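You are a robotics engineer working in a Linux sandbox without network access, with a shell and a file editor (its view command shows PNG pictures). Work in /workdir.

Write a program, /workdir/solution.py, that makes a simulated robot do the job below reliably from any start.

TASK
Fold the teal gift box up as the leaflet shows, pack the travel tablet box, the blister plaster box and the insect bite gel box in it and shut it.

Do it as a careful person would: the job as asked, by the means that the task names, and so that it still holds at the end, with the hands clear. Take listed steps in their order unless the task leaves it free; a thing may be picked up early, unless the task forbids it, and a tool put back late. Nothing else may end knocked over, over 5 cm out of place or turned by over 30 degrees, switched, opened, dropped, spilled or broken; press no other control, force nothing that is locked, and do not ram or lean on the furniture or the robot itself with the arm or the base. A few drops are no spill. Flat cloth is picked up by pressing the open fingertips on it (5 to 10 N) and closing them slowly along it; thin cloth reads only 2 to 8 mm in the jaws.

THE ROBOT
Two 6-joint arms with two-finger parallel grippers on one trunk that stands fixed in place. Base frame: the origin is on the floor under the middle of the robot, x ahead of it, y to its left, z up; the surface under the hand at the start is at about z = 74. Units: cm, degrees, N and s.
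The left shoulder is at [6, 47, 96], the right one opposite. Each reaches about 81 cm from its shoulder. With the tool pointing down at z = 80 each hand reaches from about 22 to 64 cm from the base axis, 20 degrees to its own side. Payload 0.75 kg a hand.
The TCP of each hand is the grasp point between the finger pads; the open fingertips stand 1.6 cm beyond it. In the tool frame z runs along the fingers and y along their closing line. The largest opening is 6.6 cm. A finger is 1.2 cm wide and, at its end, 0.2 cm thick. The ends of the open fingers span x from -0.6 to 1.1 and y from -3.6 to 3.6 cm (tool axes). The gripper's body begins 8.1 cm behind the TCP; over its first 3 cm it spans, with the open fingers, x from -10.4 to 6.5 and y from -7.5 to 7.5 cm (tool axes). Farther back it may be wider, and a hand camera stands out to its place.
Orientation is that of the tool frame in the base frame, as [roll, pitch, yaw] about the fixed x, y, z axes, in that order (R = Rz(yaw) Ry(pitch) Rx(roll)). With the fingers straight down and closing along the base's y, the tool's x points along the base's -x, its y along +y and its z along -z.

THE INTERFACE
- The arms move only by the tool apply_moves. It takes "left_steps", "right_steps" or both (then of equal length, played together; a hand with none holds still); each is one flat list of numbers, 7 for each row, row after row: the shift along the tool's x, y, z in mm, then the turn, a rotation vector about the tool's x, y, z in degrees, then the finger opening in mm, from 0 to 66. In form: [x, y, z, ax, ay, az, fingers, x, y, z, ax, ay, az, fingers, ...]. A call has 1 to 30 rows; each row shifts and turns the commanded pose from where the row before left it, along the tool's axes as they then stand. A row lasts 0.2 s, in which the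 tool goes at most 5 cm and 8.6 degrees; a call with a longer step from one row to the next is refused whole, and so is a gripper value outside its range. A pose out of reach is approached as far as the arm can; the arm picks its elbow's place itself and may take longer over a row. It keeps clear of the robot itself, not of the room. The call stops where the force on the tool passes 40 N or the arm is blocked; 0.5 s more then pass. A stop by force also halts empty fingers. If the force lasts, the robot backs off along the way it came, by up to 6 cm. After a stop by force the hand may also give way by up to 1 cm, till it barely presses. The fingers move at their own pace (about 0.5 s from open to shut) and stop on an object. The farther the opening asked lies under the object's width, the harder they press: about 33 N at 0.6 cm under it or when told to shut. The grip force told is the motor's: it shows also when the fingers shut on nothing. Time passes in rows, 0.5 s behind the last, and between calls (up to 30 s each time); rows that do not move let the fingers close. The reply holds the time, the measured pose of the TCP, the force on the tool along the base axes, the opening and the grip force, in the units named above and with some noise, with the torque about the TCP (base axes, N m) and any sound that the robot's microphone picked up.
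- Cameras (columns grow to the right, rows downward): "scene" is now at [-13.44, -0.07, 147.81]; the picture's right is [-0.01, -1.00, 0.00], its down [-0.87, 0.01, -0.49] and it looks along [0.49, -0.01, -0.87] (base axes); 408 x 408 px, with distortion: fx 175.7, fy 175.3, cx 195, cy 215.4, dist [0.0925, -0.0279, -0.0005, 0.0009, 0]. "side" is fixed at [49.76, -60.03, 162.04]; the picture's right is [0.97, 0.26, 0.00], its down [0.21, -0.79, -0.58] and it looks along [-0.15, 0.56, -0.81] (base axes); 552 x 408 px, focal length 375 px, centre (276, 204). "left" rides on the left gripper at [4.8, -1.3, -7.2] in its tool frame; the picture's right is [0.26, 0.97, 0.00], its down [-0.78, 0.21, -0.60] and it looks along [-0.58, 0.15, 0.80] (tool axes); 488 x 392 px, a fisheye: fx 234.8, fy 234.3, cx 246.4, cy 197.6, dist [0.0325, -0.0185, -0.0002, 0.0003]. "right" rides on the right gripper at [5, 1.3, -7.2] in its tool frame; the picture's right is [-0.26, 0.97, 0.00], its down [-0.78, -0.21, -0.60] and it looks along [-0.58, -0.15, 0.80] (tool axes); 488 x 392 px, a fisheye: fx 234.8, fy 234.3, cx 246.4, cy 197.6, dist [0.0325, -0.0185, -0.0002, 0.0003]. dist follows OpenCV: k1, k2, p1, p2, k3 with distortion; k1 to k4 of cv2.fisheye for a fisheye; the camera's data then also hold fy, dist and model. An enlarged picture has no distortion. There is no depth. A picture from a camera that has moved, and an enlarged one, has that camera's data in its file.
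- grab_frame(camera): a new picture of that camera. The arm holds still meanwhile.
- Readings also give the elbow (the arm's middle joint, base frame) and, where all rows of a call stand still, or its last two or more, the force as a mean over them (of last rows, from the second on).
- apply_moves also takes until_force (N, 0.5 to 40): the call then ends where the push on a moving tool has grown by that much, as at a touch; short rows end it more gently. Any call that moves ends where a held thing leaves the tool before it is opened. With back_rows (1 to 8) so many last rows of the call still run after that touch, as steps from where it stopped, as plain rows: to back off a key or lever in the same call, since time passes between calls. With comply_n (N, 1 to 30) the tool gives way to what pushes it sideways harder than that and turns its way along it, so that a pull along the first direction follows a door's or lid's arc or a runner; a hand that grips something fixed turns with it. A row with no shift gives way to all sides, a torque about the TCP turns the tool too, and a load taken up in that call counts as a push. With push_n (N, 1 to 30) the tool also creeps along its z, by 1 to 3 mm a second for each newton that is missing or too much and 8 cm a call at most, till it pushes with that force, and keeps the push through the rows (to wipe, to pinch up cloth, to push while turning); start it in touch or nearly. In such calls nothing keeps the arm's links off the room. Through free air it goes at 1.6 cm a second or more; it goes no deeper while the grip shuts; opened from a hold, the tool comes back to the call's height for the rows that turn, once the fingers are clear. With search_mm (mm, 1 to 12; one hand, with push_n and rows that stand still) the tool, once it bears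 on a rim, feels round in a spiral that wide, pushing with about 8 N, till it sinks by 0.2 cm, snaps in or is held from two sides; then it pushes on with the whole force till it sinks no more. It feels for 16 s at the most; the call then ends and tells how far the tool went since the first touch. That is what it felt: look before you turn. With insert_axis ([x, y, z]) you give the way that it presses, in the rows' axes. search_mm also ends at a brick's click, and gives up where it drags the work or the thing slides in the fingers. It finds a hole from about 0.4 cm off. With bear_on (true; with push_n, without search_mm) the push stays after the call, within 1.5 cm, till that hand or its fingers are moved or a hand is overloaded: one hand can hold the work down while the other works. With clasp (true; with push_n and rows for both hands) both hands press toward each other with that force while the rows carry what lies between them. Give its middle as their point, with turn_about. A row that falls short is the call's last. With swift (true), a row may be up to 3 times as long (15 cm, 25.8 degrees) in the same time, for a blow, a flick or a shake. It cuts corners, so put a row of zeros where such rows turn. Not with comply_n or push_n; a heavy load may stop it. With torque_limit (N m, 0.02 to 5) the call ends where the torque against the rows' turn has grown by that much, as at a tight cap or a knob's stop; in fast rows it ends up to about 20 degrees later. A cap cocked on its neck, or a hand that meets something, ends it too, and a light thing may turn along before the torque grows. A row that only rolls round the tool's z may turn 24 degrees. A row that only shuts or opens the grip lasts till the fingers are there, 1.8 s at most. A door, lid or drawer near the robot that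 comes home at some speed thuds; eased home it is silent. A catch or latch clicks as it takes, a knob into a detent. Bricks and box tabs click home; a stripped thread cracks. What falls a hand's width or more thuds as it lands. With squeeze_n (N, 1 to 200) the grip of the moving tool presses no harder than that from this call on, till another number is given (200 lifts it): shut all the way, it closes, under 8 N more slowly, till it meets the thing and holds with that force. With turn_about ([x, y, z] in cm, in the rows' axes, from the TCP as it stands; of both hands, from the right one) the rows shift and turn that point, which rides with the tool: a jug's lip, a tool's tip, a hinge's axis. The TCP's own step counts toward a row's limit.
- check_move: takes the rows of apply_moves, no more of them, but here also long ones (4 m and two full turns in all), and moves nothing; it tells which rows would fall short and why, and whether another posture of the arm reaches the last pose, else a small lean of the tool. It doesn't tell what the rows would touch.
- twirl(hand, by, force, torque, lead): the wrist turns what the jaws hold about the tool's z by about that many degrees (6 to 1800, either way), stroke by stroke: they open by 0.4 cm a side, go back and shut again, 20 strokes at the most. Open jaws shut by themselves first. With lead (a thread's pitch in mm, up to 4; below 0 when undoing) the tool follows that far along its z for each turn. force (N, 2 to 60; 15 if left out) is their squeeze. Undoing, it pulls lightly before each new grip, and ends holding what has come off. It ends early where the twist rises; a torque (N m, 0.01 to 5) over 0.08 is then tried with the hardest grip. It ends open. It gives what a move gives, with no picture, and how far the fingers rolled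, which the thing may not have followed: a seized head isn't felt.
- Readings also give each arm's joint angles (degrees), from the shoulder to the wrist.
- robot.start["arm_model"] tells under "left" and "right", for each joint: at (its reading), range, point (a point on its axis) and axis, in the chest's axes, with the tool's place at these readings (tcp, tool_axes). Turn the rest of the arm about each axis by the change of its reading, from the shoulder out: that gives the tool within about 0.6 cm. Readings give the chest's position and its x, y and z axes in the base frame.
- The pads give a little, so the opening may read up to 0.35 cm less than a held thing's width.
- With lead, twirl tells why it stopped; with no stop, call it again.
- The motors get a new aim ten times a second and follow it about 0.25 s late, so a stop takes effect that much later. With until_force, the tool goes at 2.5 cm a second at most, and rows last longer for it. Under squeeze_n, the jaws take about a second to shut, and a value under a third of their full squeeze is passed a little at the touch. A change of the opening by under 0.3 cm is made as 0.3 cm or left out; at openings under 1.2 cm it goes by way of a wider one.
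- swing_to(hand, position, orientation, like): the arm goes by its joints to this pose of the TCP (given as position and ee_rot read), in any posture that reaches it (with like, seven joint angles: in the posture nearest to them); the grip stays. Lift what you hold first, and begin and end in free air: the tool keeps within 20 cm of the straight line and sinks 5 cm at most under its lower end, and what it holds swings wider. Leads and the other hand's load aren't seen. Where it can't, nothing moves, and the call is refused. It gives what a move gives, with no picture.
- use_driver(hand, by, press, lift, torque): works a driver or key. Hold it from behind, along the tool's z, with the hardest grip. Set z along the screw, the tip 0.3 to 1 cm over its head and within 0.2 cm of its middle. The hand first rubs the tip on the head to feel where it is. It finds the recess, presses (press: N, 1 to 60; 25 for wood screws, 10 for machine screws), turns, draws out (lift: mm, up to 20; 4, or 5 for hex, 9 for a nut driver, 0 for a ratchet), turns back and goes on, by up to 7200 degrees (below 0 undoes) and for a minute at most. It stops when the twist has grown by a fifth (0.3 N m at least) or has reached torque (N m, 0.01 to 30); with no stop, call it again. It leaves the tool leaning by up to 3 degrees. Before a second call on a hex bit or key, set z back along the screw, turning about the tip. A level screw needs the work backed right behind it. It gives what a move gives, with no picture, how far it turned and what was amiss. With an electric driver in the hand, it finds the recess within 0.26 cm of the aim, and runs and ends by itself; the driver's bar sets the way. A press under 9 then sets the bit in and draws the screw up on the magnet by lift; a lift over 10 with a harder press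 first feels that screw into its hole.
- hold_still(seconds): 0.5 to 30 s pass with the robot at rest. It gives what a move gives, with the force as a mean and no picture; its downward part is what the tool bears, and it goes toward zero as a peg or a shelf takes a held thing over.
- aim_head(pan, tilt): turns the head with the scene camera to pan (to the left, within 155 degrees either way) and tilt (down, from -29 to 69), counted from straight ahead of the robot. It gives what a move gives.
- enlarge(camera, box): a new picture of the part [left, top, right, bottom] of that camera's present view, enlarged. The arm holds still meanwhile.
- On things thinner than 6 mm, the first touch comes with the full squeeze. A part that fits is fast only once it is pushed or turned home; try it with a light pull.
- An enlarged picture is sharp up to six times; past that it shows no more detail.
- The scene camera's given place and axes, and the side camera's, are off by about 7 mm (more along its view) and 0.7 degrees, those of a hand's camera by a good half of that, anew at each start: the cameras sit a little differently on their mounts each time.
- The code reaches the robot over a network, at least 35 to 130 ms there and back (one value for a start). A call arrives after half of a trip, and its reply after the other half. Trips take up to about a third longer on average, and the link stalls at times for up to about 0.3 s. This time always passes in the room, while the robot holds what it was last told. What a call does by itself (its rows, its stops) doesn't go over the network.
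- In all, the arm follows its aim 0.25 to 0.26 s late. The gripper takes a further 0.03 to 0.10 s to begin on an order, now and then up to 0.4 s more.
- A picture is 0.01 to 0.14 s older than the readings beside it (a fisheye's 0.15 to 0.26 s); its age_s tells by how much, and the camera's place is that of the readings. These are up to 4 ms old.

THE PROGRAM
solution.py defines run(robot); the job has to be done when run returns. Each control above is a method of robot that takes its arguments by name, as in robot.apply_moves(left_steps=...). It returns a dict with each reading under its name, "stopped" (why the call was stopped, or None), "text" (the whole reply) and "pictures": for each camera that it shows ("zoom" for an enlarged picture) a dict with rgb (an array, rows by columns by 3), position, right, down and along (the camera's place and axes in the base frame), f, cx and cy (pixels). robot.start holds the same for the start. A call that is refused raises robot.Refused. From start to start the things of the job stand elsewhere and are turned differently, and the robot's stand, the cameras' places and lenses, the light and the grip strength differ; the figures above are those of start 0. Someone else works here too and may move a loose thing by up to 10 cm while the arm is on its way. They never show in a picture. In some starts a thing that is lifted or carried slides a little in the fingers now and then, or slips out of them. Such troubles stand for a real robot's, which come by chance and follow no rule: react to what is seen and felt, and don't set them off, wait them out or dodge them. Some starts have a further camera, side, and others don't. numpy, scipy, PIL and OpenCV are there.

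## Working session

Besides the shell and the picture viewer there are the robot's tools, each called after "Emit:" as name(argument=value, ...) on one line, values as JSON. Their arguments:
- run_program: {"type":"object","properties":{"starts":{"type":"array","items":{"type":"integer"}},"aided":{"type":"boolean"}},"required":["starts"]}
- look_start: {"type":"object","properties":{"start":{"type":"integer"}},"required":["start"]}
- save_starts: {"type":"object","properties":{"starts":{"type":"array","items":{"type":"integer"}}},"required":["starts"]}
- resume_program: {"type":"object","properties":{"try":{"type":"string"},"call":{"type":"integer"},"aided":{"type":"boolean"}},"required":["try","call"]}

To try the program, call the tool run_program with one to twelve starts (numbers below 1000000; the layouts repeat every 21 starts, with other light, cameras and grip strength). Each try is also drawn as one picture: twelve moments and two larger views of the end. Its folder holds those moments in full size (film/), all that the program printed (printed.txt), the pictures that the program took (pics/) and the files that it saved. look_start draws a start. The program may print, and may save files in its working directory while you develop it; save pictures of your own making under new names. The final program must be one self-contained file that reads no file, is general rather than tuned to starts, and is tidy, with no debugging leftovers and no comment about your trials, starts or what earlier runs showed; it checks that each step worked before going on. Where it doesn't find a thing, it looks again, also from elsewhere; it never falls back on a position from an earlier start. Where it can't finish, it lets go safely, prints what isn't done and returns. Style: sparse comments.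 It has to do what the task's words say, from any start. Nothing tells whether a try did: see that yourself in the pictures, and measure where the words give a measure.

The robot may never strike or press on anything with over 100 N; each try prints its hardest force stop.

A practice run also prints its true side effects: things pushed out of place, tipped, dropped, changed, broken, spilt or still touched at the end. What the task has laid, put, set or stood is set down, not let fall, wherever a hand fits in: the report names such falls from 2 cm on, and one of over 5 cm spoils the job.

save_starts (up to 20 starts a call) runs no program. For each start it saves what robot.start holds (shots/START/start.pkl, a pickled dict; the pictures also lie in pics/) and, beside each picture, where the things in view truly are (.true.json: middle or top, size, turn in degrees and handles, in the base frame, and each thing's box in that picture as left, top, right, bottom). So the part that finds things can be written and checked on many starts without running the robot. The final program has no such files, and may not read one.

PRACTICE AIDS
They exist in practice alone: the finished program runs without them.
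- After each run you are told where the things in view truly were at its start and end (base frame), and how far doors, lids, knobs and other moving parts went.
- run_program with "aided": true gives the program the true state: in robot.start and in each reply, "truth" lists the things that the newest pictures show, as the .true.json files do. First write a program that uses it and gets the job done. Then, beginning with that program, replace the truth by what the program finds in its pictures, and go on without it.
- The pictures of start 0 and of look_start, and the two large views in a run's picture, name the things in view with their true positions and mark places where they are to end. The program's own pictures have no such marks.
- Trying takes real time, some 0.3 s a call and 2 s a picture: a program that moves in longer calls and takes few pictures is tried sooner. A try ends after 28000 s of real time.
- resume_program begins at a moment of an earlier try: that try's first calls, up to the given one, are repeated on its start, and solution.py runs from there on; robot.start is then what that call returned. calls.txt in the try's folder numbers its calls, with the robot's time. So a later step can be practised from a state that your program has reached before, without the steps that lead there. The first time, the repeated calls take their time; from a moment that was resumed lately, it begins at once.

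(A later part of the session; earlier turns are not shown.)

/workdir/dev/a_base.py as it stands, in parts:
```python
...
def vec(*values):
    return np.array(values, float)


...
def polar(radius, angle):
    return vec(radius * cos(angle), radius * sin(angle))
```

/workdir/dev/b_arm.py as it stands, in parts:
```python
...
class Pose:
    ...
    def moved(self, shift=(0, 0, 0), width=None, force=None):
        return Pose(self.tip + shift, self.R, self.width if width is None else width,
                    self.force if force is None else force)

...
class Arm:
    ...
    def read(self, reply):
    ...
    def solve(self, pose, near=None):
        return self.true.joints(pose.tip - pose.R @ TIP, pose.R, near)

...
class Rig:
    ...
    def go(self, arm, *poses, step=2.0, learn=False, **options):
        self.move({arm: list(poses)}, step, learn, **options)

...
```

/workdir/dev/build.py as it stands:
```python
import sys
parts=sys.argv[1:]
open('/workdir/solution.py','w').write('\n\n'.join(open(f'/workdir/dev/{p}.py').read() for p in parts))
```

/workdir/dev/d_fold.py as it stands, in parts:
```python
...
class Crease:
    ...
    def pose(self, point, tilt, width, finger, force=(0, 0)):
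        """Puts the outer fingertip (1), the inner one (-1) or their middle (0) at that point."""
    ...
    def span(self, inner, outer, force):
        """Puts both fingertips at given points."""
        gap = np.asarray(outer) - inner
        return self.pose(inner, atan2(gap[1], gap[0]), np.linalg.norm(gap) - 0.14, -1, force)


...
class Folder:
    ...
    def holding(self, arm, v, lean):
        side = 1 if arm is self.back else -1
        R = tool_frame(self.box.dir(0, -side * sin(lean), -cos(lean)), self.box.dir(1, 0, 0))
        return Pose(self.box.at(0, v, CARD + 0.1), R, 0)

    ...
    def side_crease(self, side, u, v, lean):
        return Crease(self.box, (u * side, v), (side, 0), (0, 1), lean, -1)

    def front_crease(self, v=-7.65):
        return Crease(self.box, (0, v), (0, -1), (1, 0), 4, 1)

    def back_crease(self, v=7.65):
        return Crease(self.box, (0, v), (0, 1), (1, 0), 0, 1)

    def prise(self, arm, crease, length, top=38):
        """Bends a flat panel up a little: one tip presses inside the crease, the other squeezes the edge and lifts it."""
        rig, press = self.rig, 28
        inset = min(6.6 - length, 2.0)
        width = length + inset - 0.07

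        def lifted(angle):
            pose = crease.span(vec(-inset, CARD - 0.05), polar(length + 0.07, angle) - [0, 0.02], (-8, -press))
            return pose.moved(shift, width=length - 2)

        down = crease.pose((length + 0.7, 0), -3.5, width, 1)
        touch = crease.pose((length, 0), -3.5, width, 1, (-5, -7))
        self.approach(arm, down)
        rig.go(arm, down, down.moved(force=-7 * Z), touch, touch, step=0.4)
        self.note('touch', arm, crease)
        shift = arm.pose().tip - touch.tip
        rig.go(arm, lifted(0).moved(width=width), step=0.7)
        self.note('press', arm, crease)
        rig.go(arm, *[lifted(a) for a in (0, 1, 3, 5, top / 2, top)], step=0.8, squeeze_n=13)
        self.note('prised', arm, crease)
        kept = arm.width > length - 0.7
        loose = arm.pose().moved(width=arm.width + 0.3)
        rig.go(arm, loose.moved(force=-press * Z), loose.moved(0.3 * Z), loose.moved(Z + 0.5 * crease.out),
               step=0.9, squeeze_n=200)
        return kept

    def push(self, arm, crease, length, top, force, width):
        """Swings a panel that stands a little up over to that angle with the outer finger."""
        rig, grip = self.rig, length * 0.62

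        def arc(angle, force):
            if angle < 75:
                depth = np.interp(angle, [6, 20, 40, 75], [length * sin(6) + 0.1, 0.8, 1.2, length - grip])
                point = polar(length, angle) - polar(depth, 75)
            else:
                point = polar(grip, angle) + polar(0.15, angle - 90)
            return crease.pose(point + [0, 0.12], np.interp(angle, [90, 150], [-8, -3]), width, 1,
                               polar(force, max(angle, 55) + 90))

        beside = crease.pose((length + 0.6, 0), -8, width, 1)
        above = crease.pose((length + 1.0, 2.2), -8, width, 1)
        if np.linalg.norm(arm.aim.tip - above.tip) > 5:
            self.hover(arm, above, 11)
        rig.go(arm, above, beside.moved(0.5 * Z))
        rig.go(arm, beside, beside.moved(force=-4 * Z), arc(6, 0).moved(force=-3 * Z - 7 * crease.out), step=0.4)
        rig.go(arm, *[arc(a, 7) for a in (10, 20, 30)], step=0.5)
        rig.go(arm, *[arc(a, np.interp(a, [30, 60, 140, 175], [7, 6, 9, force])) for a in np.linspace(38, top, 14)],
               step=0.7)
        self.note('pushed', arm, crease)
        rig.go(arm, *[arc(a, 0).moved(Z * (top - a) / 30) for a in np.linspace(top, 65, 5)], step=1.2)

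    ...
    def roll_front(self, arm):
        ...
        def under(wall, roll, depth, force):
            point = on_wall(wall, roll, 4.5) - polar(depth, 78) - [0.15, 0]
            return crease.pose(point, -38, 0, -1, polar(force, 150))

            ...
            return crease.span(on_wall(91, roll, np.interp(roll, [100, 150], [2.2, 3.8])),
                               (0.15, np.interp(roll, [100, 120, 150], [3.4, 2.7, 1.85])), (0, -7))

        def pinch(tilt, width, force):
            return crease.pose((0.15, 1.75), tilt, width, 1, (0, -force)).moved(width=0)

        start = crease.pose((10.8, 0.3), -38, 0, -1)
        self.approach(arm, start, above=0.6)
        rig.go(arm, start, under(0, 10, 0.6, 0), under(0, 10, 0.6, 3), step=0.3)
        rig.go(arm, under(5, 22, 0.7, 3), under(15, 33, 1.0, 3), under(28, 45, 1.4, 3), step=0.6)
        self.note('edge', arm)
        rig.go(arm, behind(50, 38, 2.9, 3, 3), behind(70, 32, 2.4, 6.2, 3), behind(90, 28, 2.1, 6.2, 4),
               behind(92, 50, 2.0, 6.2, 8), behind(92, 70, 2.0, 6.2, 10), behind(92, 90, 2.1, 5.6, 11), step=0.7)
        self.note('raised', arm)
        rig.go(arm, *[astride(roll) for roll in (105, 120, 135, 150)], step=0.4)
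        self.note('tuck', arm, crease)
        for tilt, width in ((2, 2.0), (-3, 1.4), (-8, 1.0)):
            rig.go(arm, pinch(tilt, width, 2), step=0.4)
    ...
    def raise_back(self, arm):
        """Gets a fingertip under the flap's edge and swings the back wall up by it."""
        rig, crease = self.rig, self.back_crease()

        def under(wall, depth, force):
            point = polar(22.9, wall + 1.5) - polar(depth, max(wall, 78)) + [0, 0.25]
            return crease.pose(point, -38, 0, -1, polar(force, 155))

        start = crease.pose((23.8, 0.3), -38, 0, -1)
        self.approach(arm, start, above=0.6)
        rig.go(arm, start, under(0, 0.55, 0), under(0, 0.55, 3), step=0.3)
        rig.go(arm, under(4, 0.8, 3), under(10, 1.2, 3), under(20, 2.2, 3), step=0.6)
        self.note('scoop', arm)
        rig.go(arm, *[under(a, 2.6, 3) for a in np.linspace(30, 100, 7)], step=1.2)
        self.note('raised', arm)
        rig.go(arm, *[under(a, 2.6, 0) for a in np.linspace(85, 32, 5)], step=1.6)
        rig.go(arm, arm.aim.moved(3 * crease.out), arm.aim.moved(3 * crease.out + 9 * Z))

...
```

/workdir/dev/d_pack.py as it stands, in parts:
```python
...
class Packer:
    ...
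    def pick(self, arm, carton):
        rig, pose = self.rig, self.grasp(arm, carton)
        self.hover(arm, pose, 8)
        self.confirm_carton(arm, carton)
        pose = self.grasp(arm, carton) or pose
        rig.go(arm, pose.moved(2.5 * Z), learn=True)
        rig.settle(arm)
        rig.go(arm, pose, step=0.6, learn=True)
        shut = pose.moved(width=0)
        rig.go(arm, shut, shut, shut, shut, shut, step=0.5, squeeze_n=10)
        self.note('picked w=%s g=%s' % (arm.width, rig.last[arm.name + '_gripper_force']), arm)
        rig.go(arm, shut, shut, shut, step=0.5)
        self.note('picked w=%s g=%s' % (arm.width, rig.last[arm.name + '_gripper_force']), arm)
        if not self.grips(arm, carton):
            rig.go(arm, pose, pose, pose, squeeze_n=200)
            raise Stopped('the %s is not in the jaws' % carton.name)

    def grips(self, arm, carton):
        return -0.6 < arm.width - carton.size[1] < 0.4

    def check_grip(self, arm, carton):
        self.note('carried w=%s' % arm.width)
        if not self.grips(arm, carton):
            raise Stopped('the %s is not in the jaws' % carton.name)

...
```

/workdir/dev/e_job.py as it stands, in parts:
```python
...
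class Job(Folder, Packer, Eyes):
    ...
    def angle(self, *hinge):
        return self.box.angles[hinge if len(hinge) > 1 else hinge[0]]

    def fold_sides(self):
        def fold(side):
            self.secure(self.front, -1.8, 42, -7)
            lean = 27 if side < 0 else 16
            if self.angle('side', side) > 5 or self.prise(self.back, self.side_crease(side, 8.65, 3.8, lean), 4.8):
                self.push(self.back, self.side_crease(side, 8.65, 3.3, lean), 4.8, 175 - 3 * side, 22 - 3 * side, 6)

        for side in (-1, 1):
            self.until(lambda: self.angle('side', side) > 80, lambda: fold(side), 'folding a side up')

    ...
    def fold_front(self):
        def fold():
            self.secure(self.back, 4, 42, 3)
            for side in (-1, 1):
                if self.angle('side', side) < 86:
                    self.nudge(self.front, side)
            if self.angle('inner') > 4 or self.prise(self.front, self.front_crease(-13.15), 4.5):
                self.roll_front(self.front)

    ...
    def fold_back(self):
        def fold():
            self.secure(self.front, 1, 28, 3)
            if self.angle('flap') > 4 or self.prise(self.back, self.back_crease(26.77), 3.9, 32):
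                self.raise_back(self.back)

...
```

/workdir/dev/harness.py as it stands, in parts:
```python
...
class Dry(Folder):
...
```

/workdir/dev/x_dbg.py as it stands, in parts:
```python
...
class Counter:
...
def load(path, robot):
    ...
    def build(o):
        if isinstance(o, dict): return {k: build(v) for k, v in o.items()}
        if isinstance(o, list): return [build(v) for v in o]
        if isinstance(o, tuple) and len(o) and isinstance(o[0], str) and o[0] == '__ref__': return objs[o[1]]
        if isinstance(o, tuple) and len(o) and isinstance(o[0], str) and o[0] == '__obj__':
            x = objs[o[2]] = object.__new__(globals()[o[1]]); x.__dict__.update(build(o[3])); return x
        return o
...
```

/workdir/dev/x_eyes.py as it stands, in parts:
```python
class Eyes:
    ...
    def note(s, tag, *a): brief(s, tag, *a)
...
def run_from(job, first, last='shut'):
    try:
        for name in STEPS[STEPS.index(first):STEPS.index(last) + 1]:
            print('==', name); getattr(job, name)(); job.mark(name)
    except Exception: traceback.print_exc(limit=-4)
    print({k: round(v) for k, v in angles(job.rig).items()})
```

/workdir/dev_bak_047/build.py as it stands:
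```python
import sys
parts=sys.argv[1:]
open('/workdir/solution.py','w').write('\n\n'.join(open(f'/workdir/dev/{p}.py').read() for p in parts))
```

Emit:
resume_program(try="048_start2", call=31, aided=true)

```text
start 2: the program ran to its end; ended at 648 s after 274 calls; force stops 2, the hardest at 44 N; side effects: travel box is still touched; picture: runs/050_start2/film.png
truly, at the start (base frame, cm): teal gift box middle [46.1, -2.9, 74.1], turned -172.0 degrees; travel tablet box middle [46.4, 24.7, 74.9], turned -97.0 degrees; teal gift box inside top [46.1, -3.1, 74.3], turned -172.0 degrees; blister plaster box middle [56.5, 35.1, 74.8], turned 12.0 degrees; insect bite gel box middle [62.9, -39.7, 75.0], turned 103.0 degrees; teal gift box inner wall middle [43.9, 12.4, 74.1], turned to 0.0 degrees (shut 90.0, open 0.0); teal gift box wall top middle [44.3, 9.8, 74.1], turned to -0.0 degrees (shut 90.0, open 0.0); teal gift box front wall middle [44.7, 7.1, 74.1], turned to -0.0 degrees (shut 90.0, open 0.0); teal gift box right front ear middle [33.7, 5.7, 74.1], turned to -0.0 degrees (shut 90.0, open 0.0); teal gift box left front ear middle [55.6, 8.8, 74.1], turned to -0.0 degrees (shut 90.0, open 0.0); teal gift box right back ear middle [36.5, -14.4, 74.1], turned to 0.0 degrees (shut 90.0, open 0.0); teal gift box right side middle [35.1, -4.4, 74.1], turned to 0.0 degrees (shut 90.0, open 0.0); teal gift box right lid wing middle [38.9, -24.0, 74.1], turned to 0.0 degrees (shut 90.0, open 0.0); teal gift box back wall middle [47.4, -12.9, 74.1], turned to -0.0 degrees (shut 90.0, open 0.0); teal gift box left side middle [57.0, -1.4, 74.1], turned to 0.0 degrees (shut 90.0, open 0.0); teal gift box lid middle [48.8, -22.4,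 74.1], turned to 0.0 degrees (shut 90.0, open 0.0)
truly, at the end (base frame, cm): teal gift box middle [42.0, 2.7, 74.1], turned -180.0 degrees; travel tablet box middle [43.9, 32.1, 74.9], turned 0.0 degrees; teal gift box inside top [42.0, 2.5, 74.3], turned -180.0 degrees; blister plaster box middle [56.5, 35.1, 74.8], turned 12.0 degrees; insect bite gel box middle [61.8, -40.1, 75.0], turned -180.0 degrees; teal gift box back wall middle [42.1, -7.4, 74.2], turned to 0.0 degrees (shut 90.0, open 0.0); teal gift box left back ear middle [48.2, -4.6, 76.8], turned to 90.8 degrees (shut 90.0, open 0.0); teal gift box right back ear middle [35.9, -4.5, 76.7], turned to 92.7 degrees (shut 90.0, open 0.0); teal gift box left side middle [50.9, 2.7, 76.6], turned to 84.6 degrees (shut 90.0, open 0.0); teal gift box right side middle [33.2, 2.7, 76.6], turned to 86.2 degrees (shut 90.0, open 0.0); teal gift box left front ear middle [48.0, 10.0, 76.8], turned to 90.0 degrees (shut 90.0, open 0.0); teal gift box right front ear middle [36.1, 10.0, 76.7], turned to 89.2 degrees (shut 90.0, open 0.0); teal gift box lid middle [42.1, -16.9, 74.2], turned to -0.0 degrees (shut 90.0, open 0.0); teal gift box front wall middle [42.0, 12.8, 74.1], turned to -0.0 degrees (shut 90.0, open 0.0); teal gift box left lid wing middle [52.1, -17.2, 74.2], turned to 0.0 degrees (shut 90.0, open 0.0); teal gift box wall top middle [42.0, 15.5, 74.2], turned to 0.4 degrees (shut 90.0, open 0.0)
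truly, parts that move: teal gift box inner wall turns from 90 (shut) to 0 (open) degrees: 0 at the start, 0 to 20.7 on the way, 4.2 at the end; teal gift box wall top turns from 90 (shut) to 0 (open) degrees: -0 at the start, -0.2 to 14.5 on the way, 0.4 at the end; teal gift box front wall turns from 90 (shut) to 0 (open) degrees: -0 at the start, -0.1 to 0.2 on the way, -0 at the end; teal gift box right front ear turns from 90 (shut) to 0 (open) degrees: -0 at the start, -70.5 to 167 on the way, 89.2 at the end; teal gift box left front ear turns from 90 (shut) to 0 (open) degrees: -0 at the start, -35.6 to 167.8 on the way, 90 at the end; teal gift box right back ear turns from 90 (shut) to 0 (open) degrees: 0 at the start, -70.5 to 172 on the way, 92.7 at the end; teal gift box right side turns from 90 (shut) to 0 (open) degrees: 0 at the start, 0 to 159.3 on the way, 86.2 at the end; teal gift box right lid wing turns from 90 (shut) to 0 (open) degrees: 0 at the start, 0 to 0.1 on the way, 0.1 at the end
.1 -0.1 0.5] (-1.05,0.33)(3.92,2.49) w=5.28 g=10 F=[-9 17 22]
edge     IW=2 WT=-0 box[0.1 -0.1 0.5] F=[ 0  0 -7] e=[0.22 0.   0.07]
raised    box[0.1 -0.1 0.6] F=[-9  7  5] e=[ 0.85 -0.85 -1.27]
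tuck      box[0.1 -0.1 0.6] (-2.39,0.73)(0.49,0.91) w=2.74 g=0 F=[-12  15   3]
lift      box[0.1 -0.1 0.6] (-0.62,1.26)(-0.48,1.26) w=0.0 g=25 F=[ 13 -15  -7]
lift      box[0.1 -0.1 0.6] (-0.39,1.23)(-0.25,1.22) w=0.0 g=26 F=[ 13 -15  -7]
lift      box[0.1 -0.1 0.6] (-0.23,1.34)(-0.09,1.33) w=0.0 g=26 F=[ 13 -13  -6]
seat      box[0.1 -0.1 0.6] (0.10,0.62)(0.24,0.62) w=0.0 g=26 F=[-12  14   3]
seat      box[0.1 -0.1 0.6] (0.15,0.34)(0.29,0.36) w=0.0 g=25 F=[-11  13  12]
look22    box[0.0 0.0 0.0]
nudge    LS=92 box[0.1 -0.1 0.4] (-4.33,2.90)(0.25,3.56) w=4.49 g=3 F=[ 20 -12  -8]
touch    LS=85 box[0.1 -0.1 0.6] (-1.41,0.40)(5.15,0.04) w=6.43 g=4 F=[-13  16  13]
press     box[0.1 -0.1 0.6] (-1.31,0.37)(5.13,0.04) w=6.31 g=0 F=[14 -7 11]
prised   IW=18 WT=13 box[0.1 -0.1 0.6] (-0.78,0.30)(3.98,2.41) w=5.06 g=11 F=[-10  20  23]
STOP stopped in row 2 (left hand): the force on the tool passed its limit at 44 N (the readings are from after the stop); the commanded pose is now the measured one IW=3 WT=0 box[0.1 -0.1 0.6]
look23    box[0.0 0.0 0.0]
nudge    LS=92 box[0.0 -0.0 0.1] (-4.31,2.57)(0.24,3.21) w=4.46 g=2 F=[ 21 -13  -8]
touch    LS=85 box[0.1 0.0 0.2] (-1.44,0.36)(5.00,0.03) w=6.31 g=4 F=[-15  17  13]
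press     box[0.1 0.0 0.1] (-1.36,0.31)(5.02,0.02) w=6.24 g=2 F=[ 7 -4 28]
prised   IW=21 WT=13 box[0.1 0.1 0.2] (-1.25,0.32)(3.90,2.51) w=5.45 g=11 F=[-11  19  23]
STOP stopped in row 2 (left hand): the force on the tool passed its limit at 44 N (the readings are from after the stop); the commanded pose is now the measured one IW=4 WT=0 box[0.1 0.0 0.2]
look24    box[0.0 0.0 0.0]
Traceback (most recent call last):
  File "solution.py", line 650, in run_from
    print('==', name); getattr(job, name)(); job.mark(name)
                       ~~~~~~~~~~~~~~~~~~^^
  File "solution.py", line 1192, in fold_front
    self.until(lambda: self.angle('inner') + self.angle('top') > 170, fold, 'rolling the front wall into its slots')
    ~~~~~~~~~~^^^^^^^^^^^^^^^^^^^^^^^^^^^^^^^^^^^^^^^^^^^^^^^^^^^^^^^^^^^^^^^^^^^^^^^^^^^^^^^^^^^^^^^^^^^^^^^^^^^^^^
  File "solution.py", line 1094, in until
    raise Failed(what)
<run_path>.Failed: rolling the front wall into its slots
{'BW': 0, 'lbe': 91, 'rbe': 93, 'LS': 85, 'RS': 86, 'lfe': 90, 'rfe': 89, 'LID': 0, 'FW': 0, 'lw': 0, 'WT': 0}
```

```bash
cd /workdir && cut -c1-150 runs/050_start2/printed.txt | head -120
```

```text
== make_room
picked w=3.94 g=8.2  box[0.0 0.0 0.0] F=[-13   5   5] e=[ 0.07  0.01 -0.1 ]
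picked w=3.89 g=9.1  box[0.0 0.0 0.0] F=[14 -5 -8] e=[0.  0.1 0. ]
carried w=3.89  box[-0.0 0.0 -0.0]
carried w=3.89  box[-0.0 0.0 -0.0]
put       box[-0.0 0.0 -0.0] F=[-8  4  8] e=[ 0.08 -0.02 -0.04]
look3     box[0.0 0.0 0.0]
picked w=4.51 g=0.0  box[0.0 0.0 0.0] F=[6 2 2] e=[-0.09  0.08 -0.09]
picked w=2.95 g=7.1  box[0.0 0.0 0.0] F=[26  6 -2] e=[-0.01 -0.01  0.2 ]
carried w=2.9  box[0.0 0.0 0.0]
carried w=2.9  box[0.0 0.0 0.0]
put       box[0.0 0.0 0.0] F=[-12  -4   6] e=[ 0.   -0.03  0.2 ]
look4     box[0.0 0.0 0.0]
CHECKPOINT make_room call 66
== centre_blank
look5     box[0.0 0.0 0.0]
look6     box[0.0 0.0 0.0]
CHECKPOINT centre_blank call 75
== fold_sides
look7     box[0.0 0.0 0.0]
look8     box[0.0 0.0 0.0]
touch     box[0.0 0.0 0.0] (-1.68,0.61)(4.98,0.25) w=6.53 g=3 F=[22 10  1]
press     box[0.0 0.0 0.0] (-1.80,0.50)(4.92,0.26) w=6.58 g=3 F=[23 12 10]
prised   LS=12 box[0.6 0.2 -3.2] (-0.23,0.47)(2.50,1.70) w=2.86 g=0 F=[ 8 -2 12]
look9     box[0.0 0.0 0.0]
pushed   LS=145 lbe=-23 lfe=-23 box[-0.0 0.0 -0.2] (-8.25,2.14)(-2.04,2.02) w=6.07 g=0 F=[ 5  1 29]
look10   LS=77 lbe=-10 lfe=-10 box[0.0 0.0 0.0]
pushed   LS=149 lbe=-36 lfe=-36 box[-0.0 -0.0 -0.0] (-8.45,2.03)(-2.26,1.90) w=6.05 g=0 F=[ 2 -2 30]
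look11   LS=84 lbe=-21 lfe=-21 box[0.0 0.0 0.0]
touch     box[0.0 0.0 0.0] (-1.79,0.34)(4.72,-0.03) w=6.38 g=1 F=[-10  -7   5]
press     box[-0.0 -0.0 0.1] (-1.79,0.29)(4.72,-0.01) w=6.38 g=0 F=[-8 -2 23]
prised   RS=36 box[-0.1 -0.1 0.2] (-1.38,0.37)(3.82,2.83) w=5.62 g=11 F=[-16  -7  23]
pushed   RS=148 rbe=-29 rfe=-29 box[-0.1 -0.1 0.2] (-8.82,2.22)(-2.64,1.90) w=6.05 g=4 F=[-16 -13  30]
look12   RS=78 rbe=-21 rfe=-21 box[0.0 0.0 0.0]
pushed   RS=159 rbe=-70 rfe=-70 box[-0.0 -0.0 0.1] (-9.06,1.71)(-2.93,1.39) w=6.0 g=1 F=[-10  -8  24]
look13   RS=86 rbe=-35 rfe=-35 box[0.0 0.0 0.0]
CHECKPOINT fold_sides call 140
== fold_ears
ear      LS=77 lbe=170 box[0.0 0.0 0.0] F=[-15  -8   3] e=[ 0.15  0.01 -0.08]
look14   lbe=91 box[0.0 0.0 0.0]
ear      RS=82 rbe=172 box[0.0 -0.0 -0.0] F=[14  9 -9] e=[-0.35  0.07  0.02]
look15   rbe=93 box[0.0 0.0 0.0]
CHECKPOINT ears1 call 159
look16    box[0.0 0.0 0.0]
look17    box[0.0 0.0 0.0]
look18    box[0.0 0.0 0.0]
ear      LS=70 lfe=168 box[0.0 -0.0 0.0] F=[-18  14   2] e=[ 0.24 -0.02 -0.07]
look19   lfe=90 box[0.0 0.0 0.0]
ear      RS=70 rfe=167 box[0.0 0.0 0.0] F=[ 12 -10  -7] e=[-0.16 -0.09 -0.11]
look20   rfe=89 box[0.0 0.0 0.0]
CHECKPOINT ears-1 call 188
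CHECKPOINT fold_ears call 188
== fold_front
nudge    LS=92 box[0.1 -0.1 0.6] (-4.38,2.80)(0.25,3.47) w=4.54 g=3 F=[ 21 -13  -7]
nudge    LS=85 RS=92 box[0.2 -0.1 0.8] (-4.51,2.66)(0.11,3.35) w=4.54 g=3 F=[-16  12   5]
touch    RS=86 box[0.2 -0.1 0.8] (-1.50,0.36)(5.14,0.04) w=6.5 g=4 F=[-9 13 16]
press     box[0.2 -0.1 0.8] (-1.41,0.37)(5.13,0.05) w=6.41 g=1 F=[11 -6 14]
prised   IW=16 WT=14 box[0.2 -0.1 0.8] (-1.16,0.31)(3.93,2.55) w=5.42 g=10 F=[-12  19  24]
edge     IW=2 WT=0 box[0.1 -0.1 0.8] F=[-2  2 -8] e=[-0.01  0.1   0.17]
raised    box[0.1 -0.1 0.8] F=[-9  8  5] e=[ 0.6  -0.71 -1.06]
tuck      box[0.1 -0.1 0.8] (-2.51,1.05)(0.39,1.20) w=2.76 g=0 F=[-13  14   2]
lift      box[0.1 -0.1 0.8] (-0.88,1.41)(-0.74,1.41) w=0.0 g=25 F=[ 14 -17  -6]
lift      box[0.1 -0.1 0.8] (-0.55,1.51)(-0.41,1.51) w=0.0 g=25 F=[ 13 -14  -6]
lift      box[0.1 -0.1 0.8] (-0.42,1.54)(-0.29,1.53) w=0.0 g=24 F=[ 14 -13  -6]
seat      box[0.1 -0.1 0.8] (-0.18,1.03)(-0.04,1.04) w=0.0 g=25 F=[-12  14   3]
seat      box[0.1 -0.1 0.8] (0.05,0.28)(0.19,0.30) w=0.0 g=24 F=[-12  14  11]
look21    box[0.0 0.0 0.0]
nudge    LS=92 box[0.1 -0.1 0.5] (-4.36,2.98)(0.27,3.65) w=4.54 g=2 F=[ 21 -13  -8]
touch    LS=85 box[0.1 -0.1 0.5] (-1.42,0.39)(5.07,0.05) w=6.36 g=3 F=[-11  16  11]
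press     box[0.1 -0.1 0.5] (-1.28,0.34)(5.08,0.04) w=6.22 g=0 F=[ 6 -2  6]
prised   IW=17 WT=14 box[0.1 -0.1 0.5] (-1.05,0.33)(3.92,2.49) w=5.28 g=10 F=[-9 17 22]
edge     IW=2 WT=-0 box[0.1 -0.1 0.5] F=[ 0  0 -7] e=[0.22 0.   0.07]
raised    box[0.1 -0.1 0.6] F=[-9  7  5] e=[ 0.85 -0.85 -1.27]
tuck      box[0.1 -0.1 0.6] (-2.39,0.73)(0.49,0.91) w=2.74 g=0 F=[-12  15   3]
lift      box[0.1 -0.1 0.6] (-0.62,1.26)(-0.48,1.26) w=0.0 g=25 F=[ 13 -15  -7]
lift      box[0.1 -0.1 0.6] (-0.39,1.23)(-0.25,1.22) w=0.0 g=26 F=[ 13 -15  -7]
lift      box[0.1 -0.1 0.6] (-0.23,1.34)(-0.09,1.33) w=0.0 g=26 F=[ 13 -13  -6]
seat      box[0.1 -0.1 0.6] (0.10,0.62)(0.24,0.62) w=0.0 g=26 F=[-12  14   3]
seat      box[0.1 -0.1 0.6] (0.15,0.34)(0.29,0.36) w=0.0 g=25 F=[-11  13  12]
look22    box[0.0 0.0 0.0]
nudge    LS=92 box[0.1 -0.1 0.4] (-4.33,2.90)(0.25,3.56) w=4.49 g=3 F=[ 20 -12  -8]
touch    LS=85 box[0.1 -0.1 0.6] (-1.41,0.40)(5.15,0.04) w=6.43 g=4 F=[-13  16  13]
press     box[0.1 -0.1 0.6] (-1.31,0.37)(5.13,0.04) w=6.31 g=0 F=[14 -7 11]
prised   IW=18 WT=13 box[0.1 -0.1 0.6] (-0.78,0.30)(3.98,2.41) w=5.06 g=11 F=[-10  20  23]
STOP stopped in row 2 (left hand): the force on the tool passed its limit at 44 N (the readings are from after the stop); the commanded pose is now th
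look23    box[0.0 0.0 0.0]
nudge    LS=92 box[0.0 -0.0 0.1] (-4.31,2.57)(0.24,3.21) w=4.46 g=2 F=[ 21 -13  -8]
touch    LS=85 box[0.1 0.0 0.2] (-1.44,0.36)(5.00,0.03) w=6.31 g=4 F=[-15  17  13]
press     box[0.1 0.0 0.1] (-1.36,0.31)(5.02,0.02) w=6.24 g=2 F=[ 7 -4 28]
prised   IW=21 WT=13 box[0.1 0.1 0.2] (-1.25,0.32)(3.90,2.51) w=5.45 g=11 F=[-11  19  23]
STOP stopped in row 2 (left hand): the force on the tool passed its limit at 44 N (the readings are from after the stop); the commanded pose is now th
look24    box[0.0 0.0 0.0]
Traceback (most recent call last):
  File "solution.py", line 650, in run_from
    print('==', name); getattr(job, name)(); job.mark(name)
                       ~~~~~~~~~~~~~~~~~~^^
  File "solution.py", line 1192, in fold_front
    self.until(lambda: self.angle('inner') + self.angle('top') > 170, fold, 'rolling the front wall into its slots')
    ~~~~~~~~~~^^^^^^^^^^^^^^^^^^^^^^^^^^^^^^^^^^^^^^^^^^^^^^^^^^^^^^^^^^^^^^^^^^^^^^^^^^^^^^^^^^^^^^^^^^^^^^^^^^^^^^
  File "solution.py", line 1094, in until
    raise Failed(what)
<run_path>.Failed: rolling the front wall into its slots
{'BW': 0, 'lbe': 91, 'rbe': 93, 'LS': 85, 'RS': 86, 'lfe': 90, 'rfe': 89, 'LID': 0, 'FW': 0, 'lw': 0, 'WT': 0}
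```

```bash
cd /workdir && cat dev/h7.py dev/harness.py | head -110
```

```text
exec(open('/workdir/dev/harness.py').read())
SIDES=(((-8.8, -8.5), (-7.3, 7.3), (0, 4.9)), ((8.8, 8.5), (-7.3, 7.3), (0, 4.9)))
EARS=(((3.0, 8.7), (7.5, 7.2), (0, 4.7)), ((-3.0, -8.7), (7.5, 7.2), (0, 4.7)))
FRONT=(((-8.7, 8.7), (-7.8, -6.8), (0, 5.2)),)
for cx in (42, 45):
    print('cx', cx)
    j = Dry((cx, -7), 180); F, B = j.front, j.back
    j.attempt('hold', j.hold, F, -1.8)
    for side, lean in ((-1, 27), (1, 16)):
        j.attempt('prise', j.prise, B, j.side_crease(side, 3.8, lean), 4.8, 38, 13, 28, 8)
        j.attempt('push', j.push, B, j.side_crease(side, 3.3, lean), 4.8, 175, 20)
    for side in (-1, 1): j.attempt('bear', j.fold_ear, B, side, 1, 87, 182)
    j.attempt('park', j.park, B); j.attempt('slide', j.slide, F, (cx, 3)); j.attempt('park', j.park, F)
    j.walls(*SIDES, *EARS); j.attempt('hold', j.hold, B, 4)
    for side in (-1, 1): j.attempt('fear', j.fold_ear, F, side, -1, 87, 182)
    for side in (-1, 1): j.attempt('nudge', j.nudge, F, side, -3)
    j.attempt('prise', j.prise, F, j.front_crease(-13.15), 4.5, 38, 13, 28, 8)
    j.attempt('roll', j.roll_front, F); j.attempt('park', j.park, B); j.walls(*SIDES, *EARS, *FRONT)
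    j.attempt('hold', j.hold, F, 1, 28)
    j.attempt('prise', j.prise, B, j.flap_crease(), 3.9, 30, 13, 28, 8)
    j.attempt('raise', j.raise_back, B); j.attempt('lay', j.lay_back, B); j.attempt('lid', j.hold_lid, F)
    for side, lean in ((-1, 22), (1, 10)):
        j.attempt('prise', j.prise, B, j.wing_crease(side, 21.5, lean), 4.1, 38, 13, 28, 8)
        j.attempt('push', j.push, B, j.wing_crease(side, 22, lean + 5), 4.1, 185, 16, 4)
    j.clear(B); j.attempt('flap', j.push, B, j.flap_crease(), 3.9, 98, 18, 3)
    j.attempt('anchor', j.anchor, F)
    j.attempt('lid', j.rig.go, B, *[j.on_lid(a) for a in (35,50,65,80,90)], *[j.over_back(a) for a in (0,20,40,50,60)])
    j.attempt('flap', j.rig.go, F, j.at_flap(60,50,0,1), j.at_flap(62,80), j.at_flap(74,100), j.at_flap(79,100))
    j.attempt('lid', j.rig.go, B, *[j.over_back(a) for a in (70,80,90)])
"""Kinematic dry run: reach margins and clearances."""
import pickle, sys
from scipy.spatial import cKDTree
exec(''.join(open(f'/workdir/dev/{p}.py').read() + '\n' for p in ('a_base', 'b_arm', 'c_see', 'd_fold')))
np.set_printoptions(precision=1, suppress=True, linewidth=200)
START = pickle.load(open('/workdir/shots/0/start.pkl', 'rb'))
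def slab(x, y, z, d=0.9):
    g = [np.linspace(a, b, max(2, int(abs(b - a) / d) + 1)) for a, b in (x, y, z)]
    P = np.stack(np.meshgrid(*g, indexing='ij'), -1); m = np.ones(P.shape[:3], bool); m[1:-1, 1:-1, 1:-1] = False
    return P[m]
def body(name):
    s = 1 if name == 'right' else -1
    return np.vstack([slab((-2, 2.5), (-7.5, 7.5), (-11, -8.1)), slab((3.8, 6.5), (s * 1.3 - 2.3, s * 1.3 + 2.3), (-10, -6.5)), slab((-11.3, -6), (-2.2, 2.2), (-14, -9)),
                      slab((-6, 3), (-2.5, 2.5), (-22, -11), 1.3)])
def fingers(w):
    P = []
    for d in np.arange(0, 9.7, 0.5):
        for s in (1, -1):
            x0, x1 = max(0.05 - 0.39 * d, -2.3), min(1.03 + 0.21 * d, 2.3)
            for x in np.linspace(x0, x1, 4):
                for y in (0.07 + 0.12 * d, 0.17 + 0.49 * min(d, 4.7)): P.append((x, s * (w / 2 + y), 1.6 - d))
    return np.array(P)
BODY = {n: body(n) for n in ('left', 'right')}
def cloud(arm, pose, q):
    o = pose.tip - pose.R @ TIP; P = arm.true.links(q)[3]
    fore = np.array([P[2] + t * (P[4] - P[2]) + d for t in np.linspace(0, 1, 16) for d in np.vstack([np.eye(3), -np.eye(3)]) * 3])
    return fingers(pose.width) @ pose.R.T + o, np.vstack([BODY[arm.name] @ pose.R.T + o, fore])
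class DryRig(Rig):
    def __init__(s):
        s.arms = {n: Arm(n, START) for n in ('left', 'right')}; s.log = []; s.rows = 0
    def play(s, queue, options): s.rows += len(next(iter(queue.values()))) + 3
    def settle(s, *a, **k): pass
    def move(s, paths, step=2.0, learn=False, **o):
        at = {a: a.aim for a in s.arms.values()}; q = {a: a.q for a in at}
        Rig.move(s, paths, step, False, **o)
        for goals in zip(*paths.values()):
            start = dict(at)
            for t in (0.34, 0.67, 1):
                for a, g in zip(paths, goals):
                    at[a] = start[a].blend(g, t); q[a] = a.solve(at[a], q[a])
                s.log.append((dict(at), dict(q), list(paths)))
        for a in paths: a.q = q[a]; a.width = 9
class Dry(Folder):
    def __init__(s, c, yaw):
        s.rig = DryRig(); s.box = Box(c, yaw); s.edge = 30; s.card = np.zeros((1, 3))
        s.front, s.back = (s.rig.arms['left'], s.rig.arms['right'])[::s.box.flip]
        for a in s.rig.arms.values():
            a.aim = a.park = Pose(vec(36, 33 * np.sign(a.shoulder[1]), 93), tool_frame(-Z, -X), 6.6); a.q = a.solve(a.aim)
    def note(s, *a): pass
    def report(s, tag):
        log, s.rig.log = s.rig.log, []; out = f'{tag:12s} {s.rig.rows * 0.2:4.0f}s'; s.rig.rows = 0
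        gap, low, card, fing = 99, 99, 99, 99; T = cKDTree(s.card)
        for at, q, moving in log:
            C = {a: cloud(a, at[a], q[a]) for a in at}; A, B = (np.vstack(c) for c in C.values())
            gap = min(gap, cKDTree(A).query(B, distance_upper_bound=12)[0].min())
            for a in moving:
                low = min(low, C[a][1][:, 2].min() - TABLE); card = min(card, T.query(C[a][1])[0].min()); fing = min(fing, T.query(C[a][0])[0].min())
        for a in s.rig.arms.values():
            Q = np.array([q[a] for _, q, m in log if a in m])
            if len(Q): out += f' | {a.name[0]} q2<{Q[:, 1].max():.0f} q4[{Q[:, 3].min():.0f},{Q[:, 3].max():.0f}] q5[{Q[:, 4].min():.0f},{Q[:, 4].max():.0f}] q6[{Q[:, 5].min():.0f},{Q[:, 5].max():.0f}]'
        print(out, f'| hands {gap:.1f} low {low:.1f} body-card {card:.1f} finger-card {fing:.1f}')
    def attempt(s, tag, f, *a, **k):
        try: f(*a, **k)
        except Failed as e: print('   FAILED', tag, e)
        s.report(tag)
    def walls(s, *slabs):
        s.card = np.vstack([slab(*x, d=0.5) for x in slabs]) @ s.box.A.T + s.box.c
```

```bash
cd /workdir && sed -i "s/('a_base', 'b_arm', 'c_see', 'd_fold')/('a_base', 'b_arm', 'c_box', 'c_see', 'd_fold')/" dev/harness.py && cat > /tmp/t1.py <<'EOF'
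exec(open('/workdir/dev/harness.py').read())
for cx in (42, 44.5):
  for cy in (-7,-9,-11,-13):
    j = Dry((cx, cy), 180); F, B = j.front, j.back
    out=f'{cx} {cy} hold q2={F.solve(j.holding(F,-1.8,42))[1]:.1f} '
    for lean in (27,35):
        cr=j.side_crease(-1,8.65,3.8,lean)
        out+=f' lean{lean}: '
        for a in (0,38):
            q=B.solve(cr.span(vec(-1.8,0.25),polar(4.87,a),(0,0)))
            out+=' %.1f'%q[1] if q is not None else ' None'
    cr=j.side_crease(1,8.65,3.8,16)
    out+=' near: '+str([B.solve(cr.span(vec(-1.8,0.25),polar(4.87,a),(0,0)))[[1,4]].round() for a in (0,38)])
    print(out)
EOF
python3 /tmp/t1.py; python3 - <<'EOF'
import pickle
d=pickle.load(open('/workdir/runs/050_start2/look08.pkl','rb')); print(d['c'],d['yaw'])
EOF
```

```text
42 -7 hold q2=55.9  lean27:  54.3 41.9 lean35:  53.8 42.7 near: [array([31., 25.]), array([41., 61.])]
42 -9 hold q2=58.6  lean27:  52.5 40.4 lean35:  52.4 41.5 near: [array([29., 24.]), array([39., 60.])]
42 -11 hold q2=61.8  lean27:  50.9 39.1 lean35:  51.0 40.4 near: [array([28., 23.]), array([38., 60.])]
42 -13 hold q2=65.6  lean27:  49.5 37.9 lean35:  49.9 39.4 near: [array([26., 22.]), array([36., 59.])]
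44.5 -7 hold q2=59.2  lean27:  59.0 44.7 lean35:  58.2 45.5 near: [array([33., 28.]), array([44., 65.])]
44.5 -9 hold q2=62.3  lean27:  56.9 43.2 lean35:  56.5 44.2 near: [array([31., 27.]), array([42., 64.])]
44.5 -11 hold q2=66.0  lean27:  55.2 41.9 lean35:  55.0 43.1 near: [array([30., 25.]), array([41., 63.])]
44.5 -13 hold q2=70.9  lean27:  53.7 40.7 lean35:  53.8 42.1 near: [array([28., 24.]), array([39., 62.])]
[42.42277399 -6.44090797 74.        ] -178.45055199996125
```

```bash
cd /workdir && python3 - <<'EOF'
p='dev/d_pack.py'; s=open(p).read()
a=s.index("        shut = pose.moved(width=0)"); b=s.index("        if not self.grips(arm, carton):\n            rig.go")
s=s[:a]+"""        for _ in range(4):
            before = arm.width
            rig.go(arm, *[pose.moved(width=0)] * 3, step=0.5, squeeze_n=10)
            if before - arm.width < 0.1:
                break
        self.note('picked w=%s g=%s' % (arm.width, rig.last[arm.name + '_gripper_force']), arm)
"""+s[b:]
s=s.replace("        self.note('carried w=%s' % arm.width)\n","")
open(p,'w').write(s)
p='dev/d_fold.py'; s=open(p).read()
s=s.replace("def prise(self, arm, crease, length, top=38):","def prise(self, arm, crease, length, top=42):")
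s=s.replace("""        rig.go(arm, lifted(0).moved(width=width), step=0.7)
""","""        arm.aim = arm.pose().moved(width=width, force=-7 * Z)
        rig.go(arm, arm.aim.moved(-0.1 * Z, force=-22 * Z), step=0.6)
""")
s=s.replace("for a in (0, 1, 3, 5, top / 2, top)]","for a in (0, 0.5, 1.5, 3, 5, top / 2, top)]")
s=s.replace("rig, grip = self.rig, length * 0.62","rig, grip = self.rig, length * 0.72")
s=s.replace("""        rig.go(arm, start, under(0, 10, 0.6, 0), under(0, 10, 0.6, 3), step=0.3)
""","""        rig.go(arm, start, start.moved(-0.3 * Z, force=-3 * Z), under(0, 10, 0.75, 0).moved(force=-2 * Z - 5 * crease.out), step=0.3)
""")
s=s.replace("""        rig.go(arm, start, under(0, 0.55, 0), under(0, 0.55, 3), step=0.3)
""","""        rig.go(arm, start, start.moved(-0.3 * Z, force=-3 * Z), under(0, 0.85, 0).moved(force=-2 * Z - 5 * crease.out), step=0.3)
""")
open(p,'w').write(s)
p='dev/e_job.py'; s=open(p).read()
s=s.replace("self.front_crease(-13.15), 4.5)","self.front_crease(-13.15), 4.5, 54)")
s=s.replace("if self.angle('inner') > 4 or","if self.angle('inner') + self.angle('top') > 12 or")
s=s.replace("if self.angle('flap') > 4 or self.prise(self.back, self.back_crease(26.77), 3.9, 32)","if self.angle('flap') > 10 or self.prise(self.back, self.back_crease(26.77), 3.9)")
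s=s.replace("if self.angle('side', side) < 86:","if self.angle('side', side) < 82:")
s=s.replace("self.angle('side', side) > 80","self.angle('side', side) > 84")
open(p,'w').write(s)
EOF
cat > dev/e2.py <<'EOF'
def run(robot):
    job = load('050_start2/centre_blank', robot)
    run_from(job, 'fold_sides')
EOF
cat > b.sh <<'EOF'
cd /workdir; python3 dev/build.py a_base b_arm c_box c_see x_dbg x_eyes d_fold d_pack e_job e2
EOF
sh b.sh
```

```text
(no output)
```

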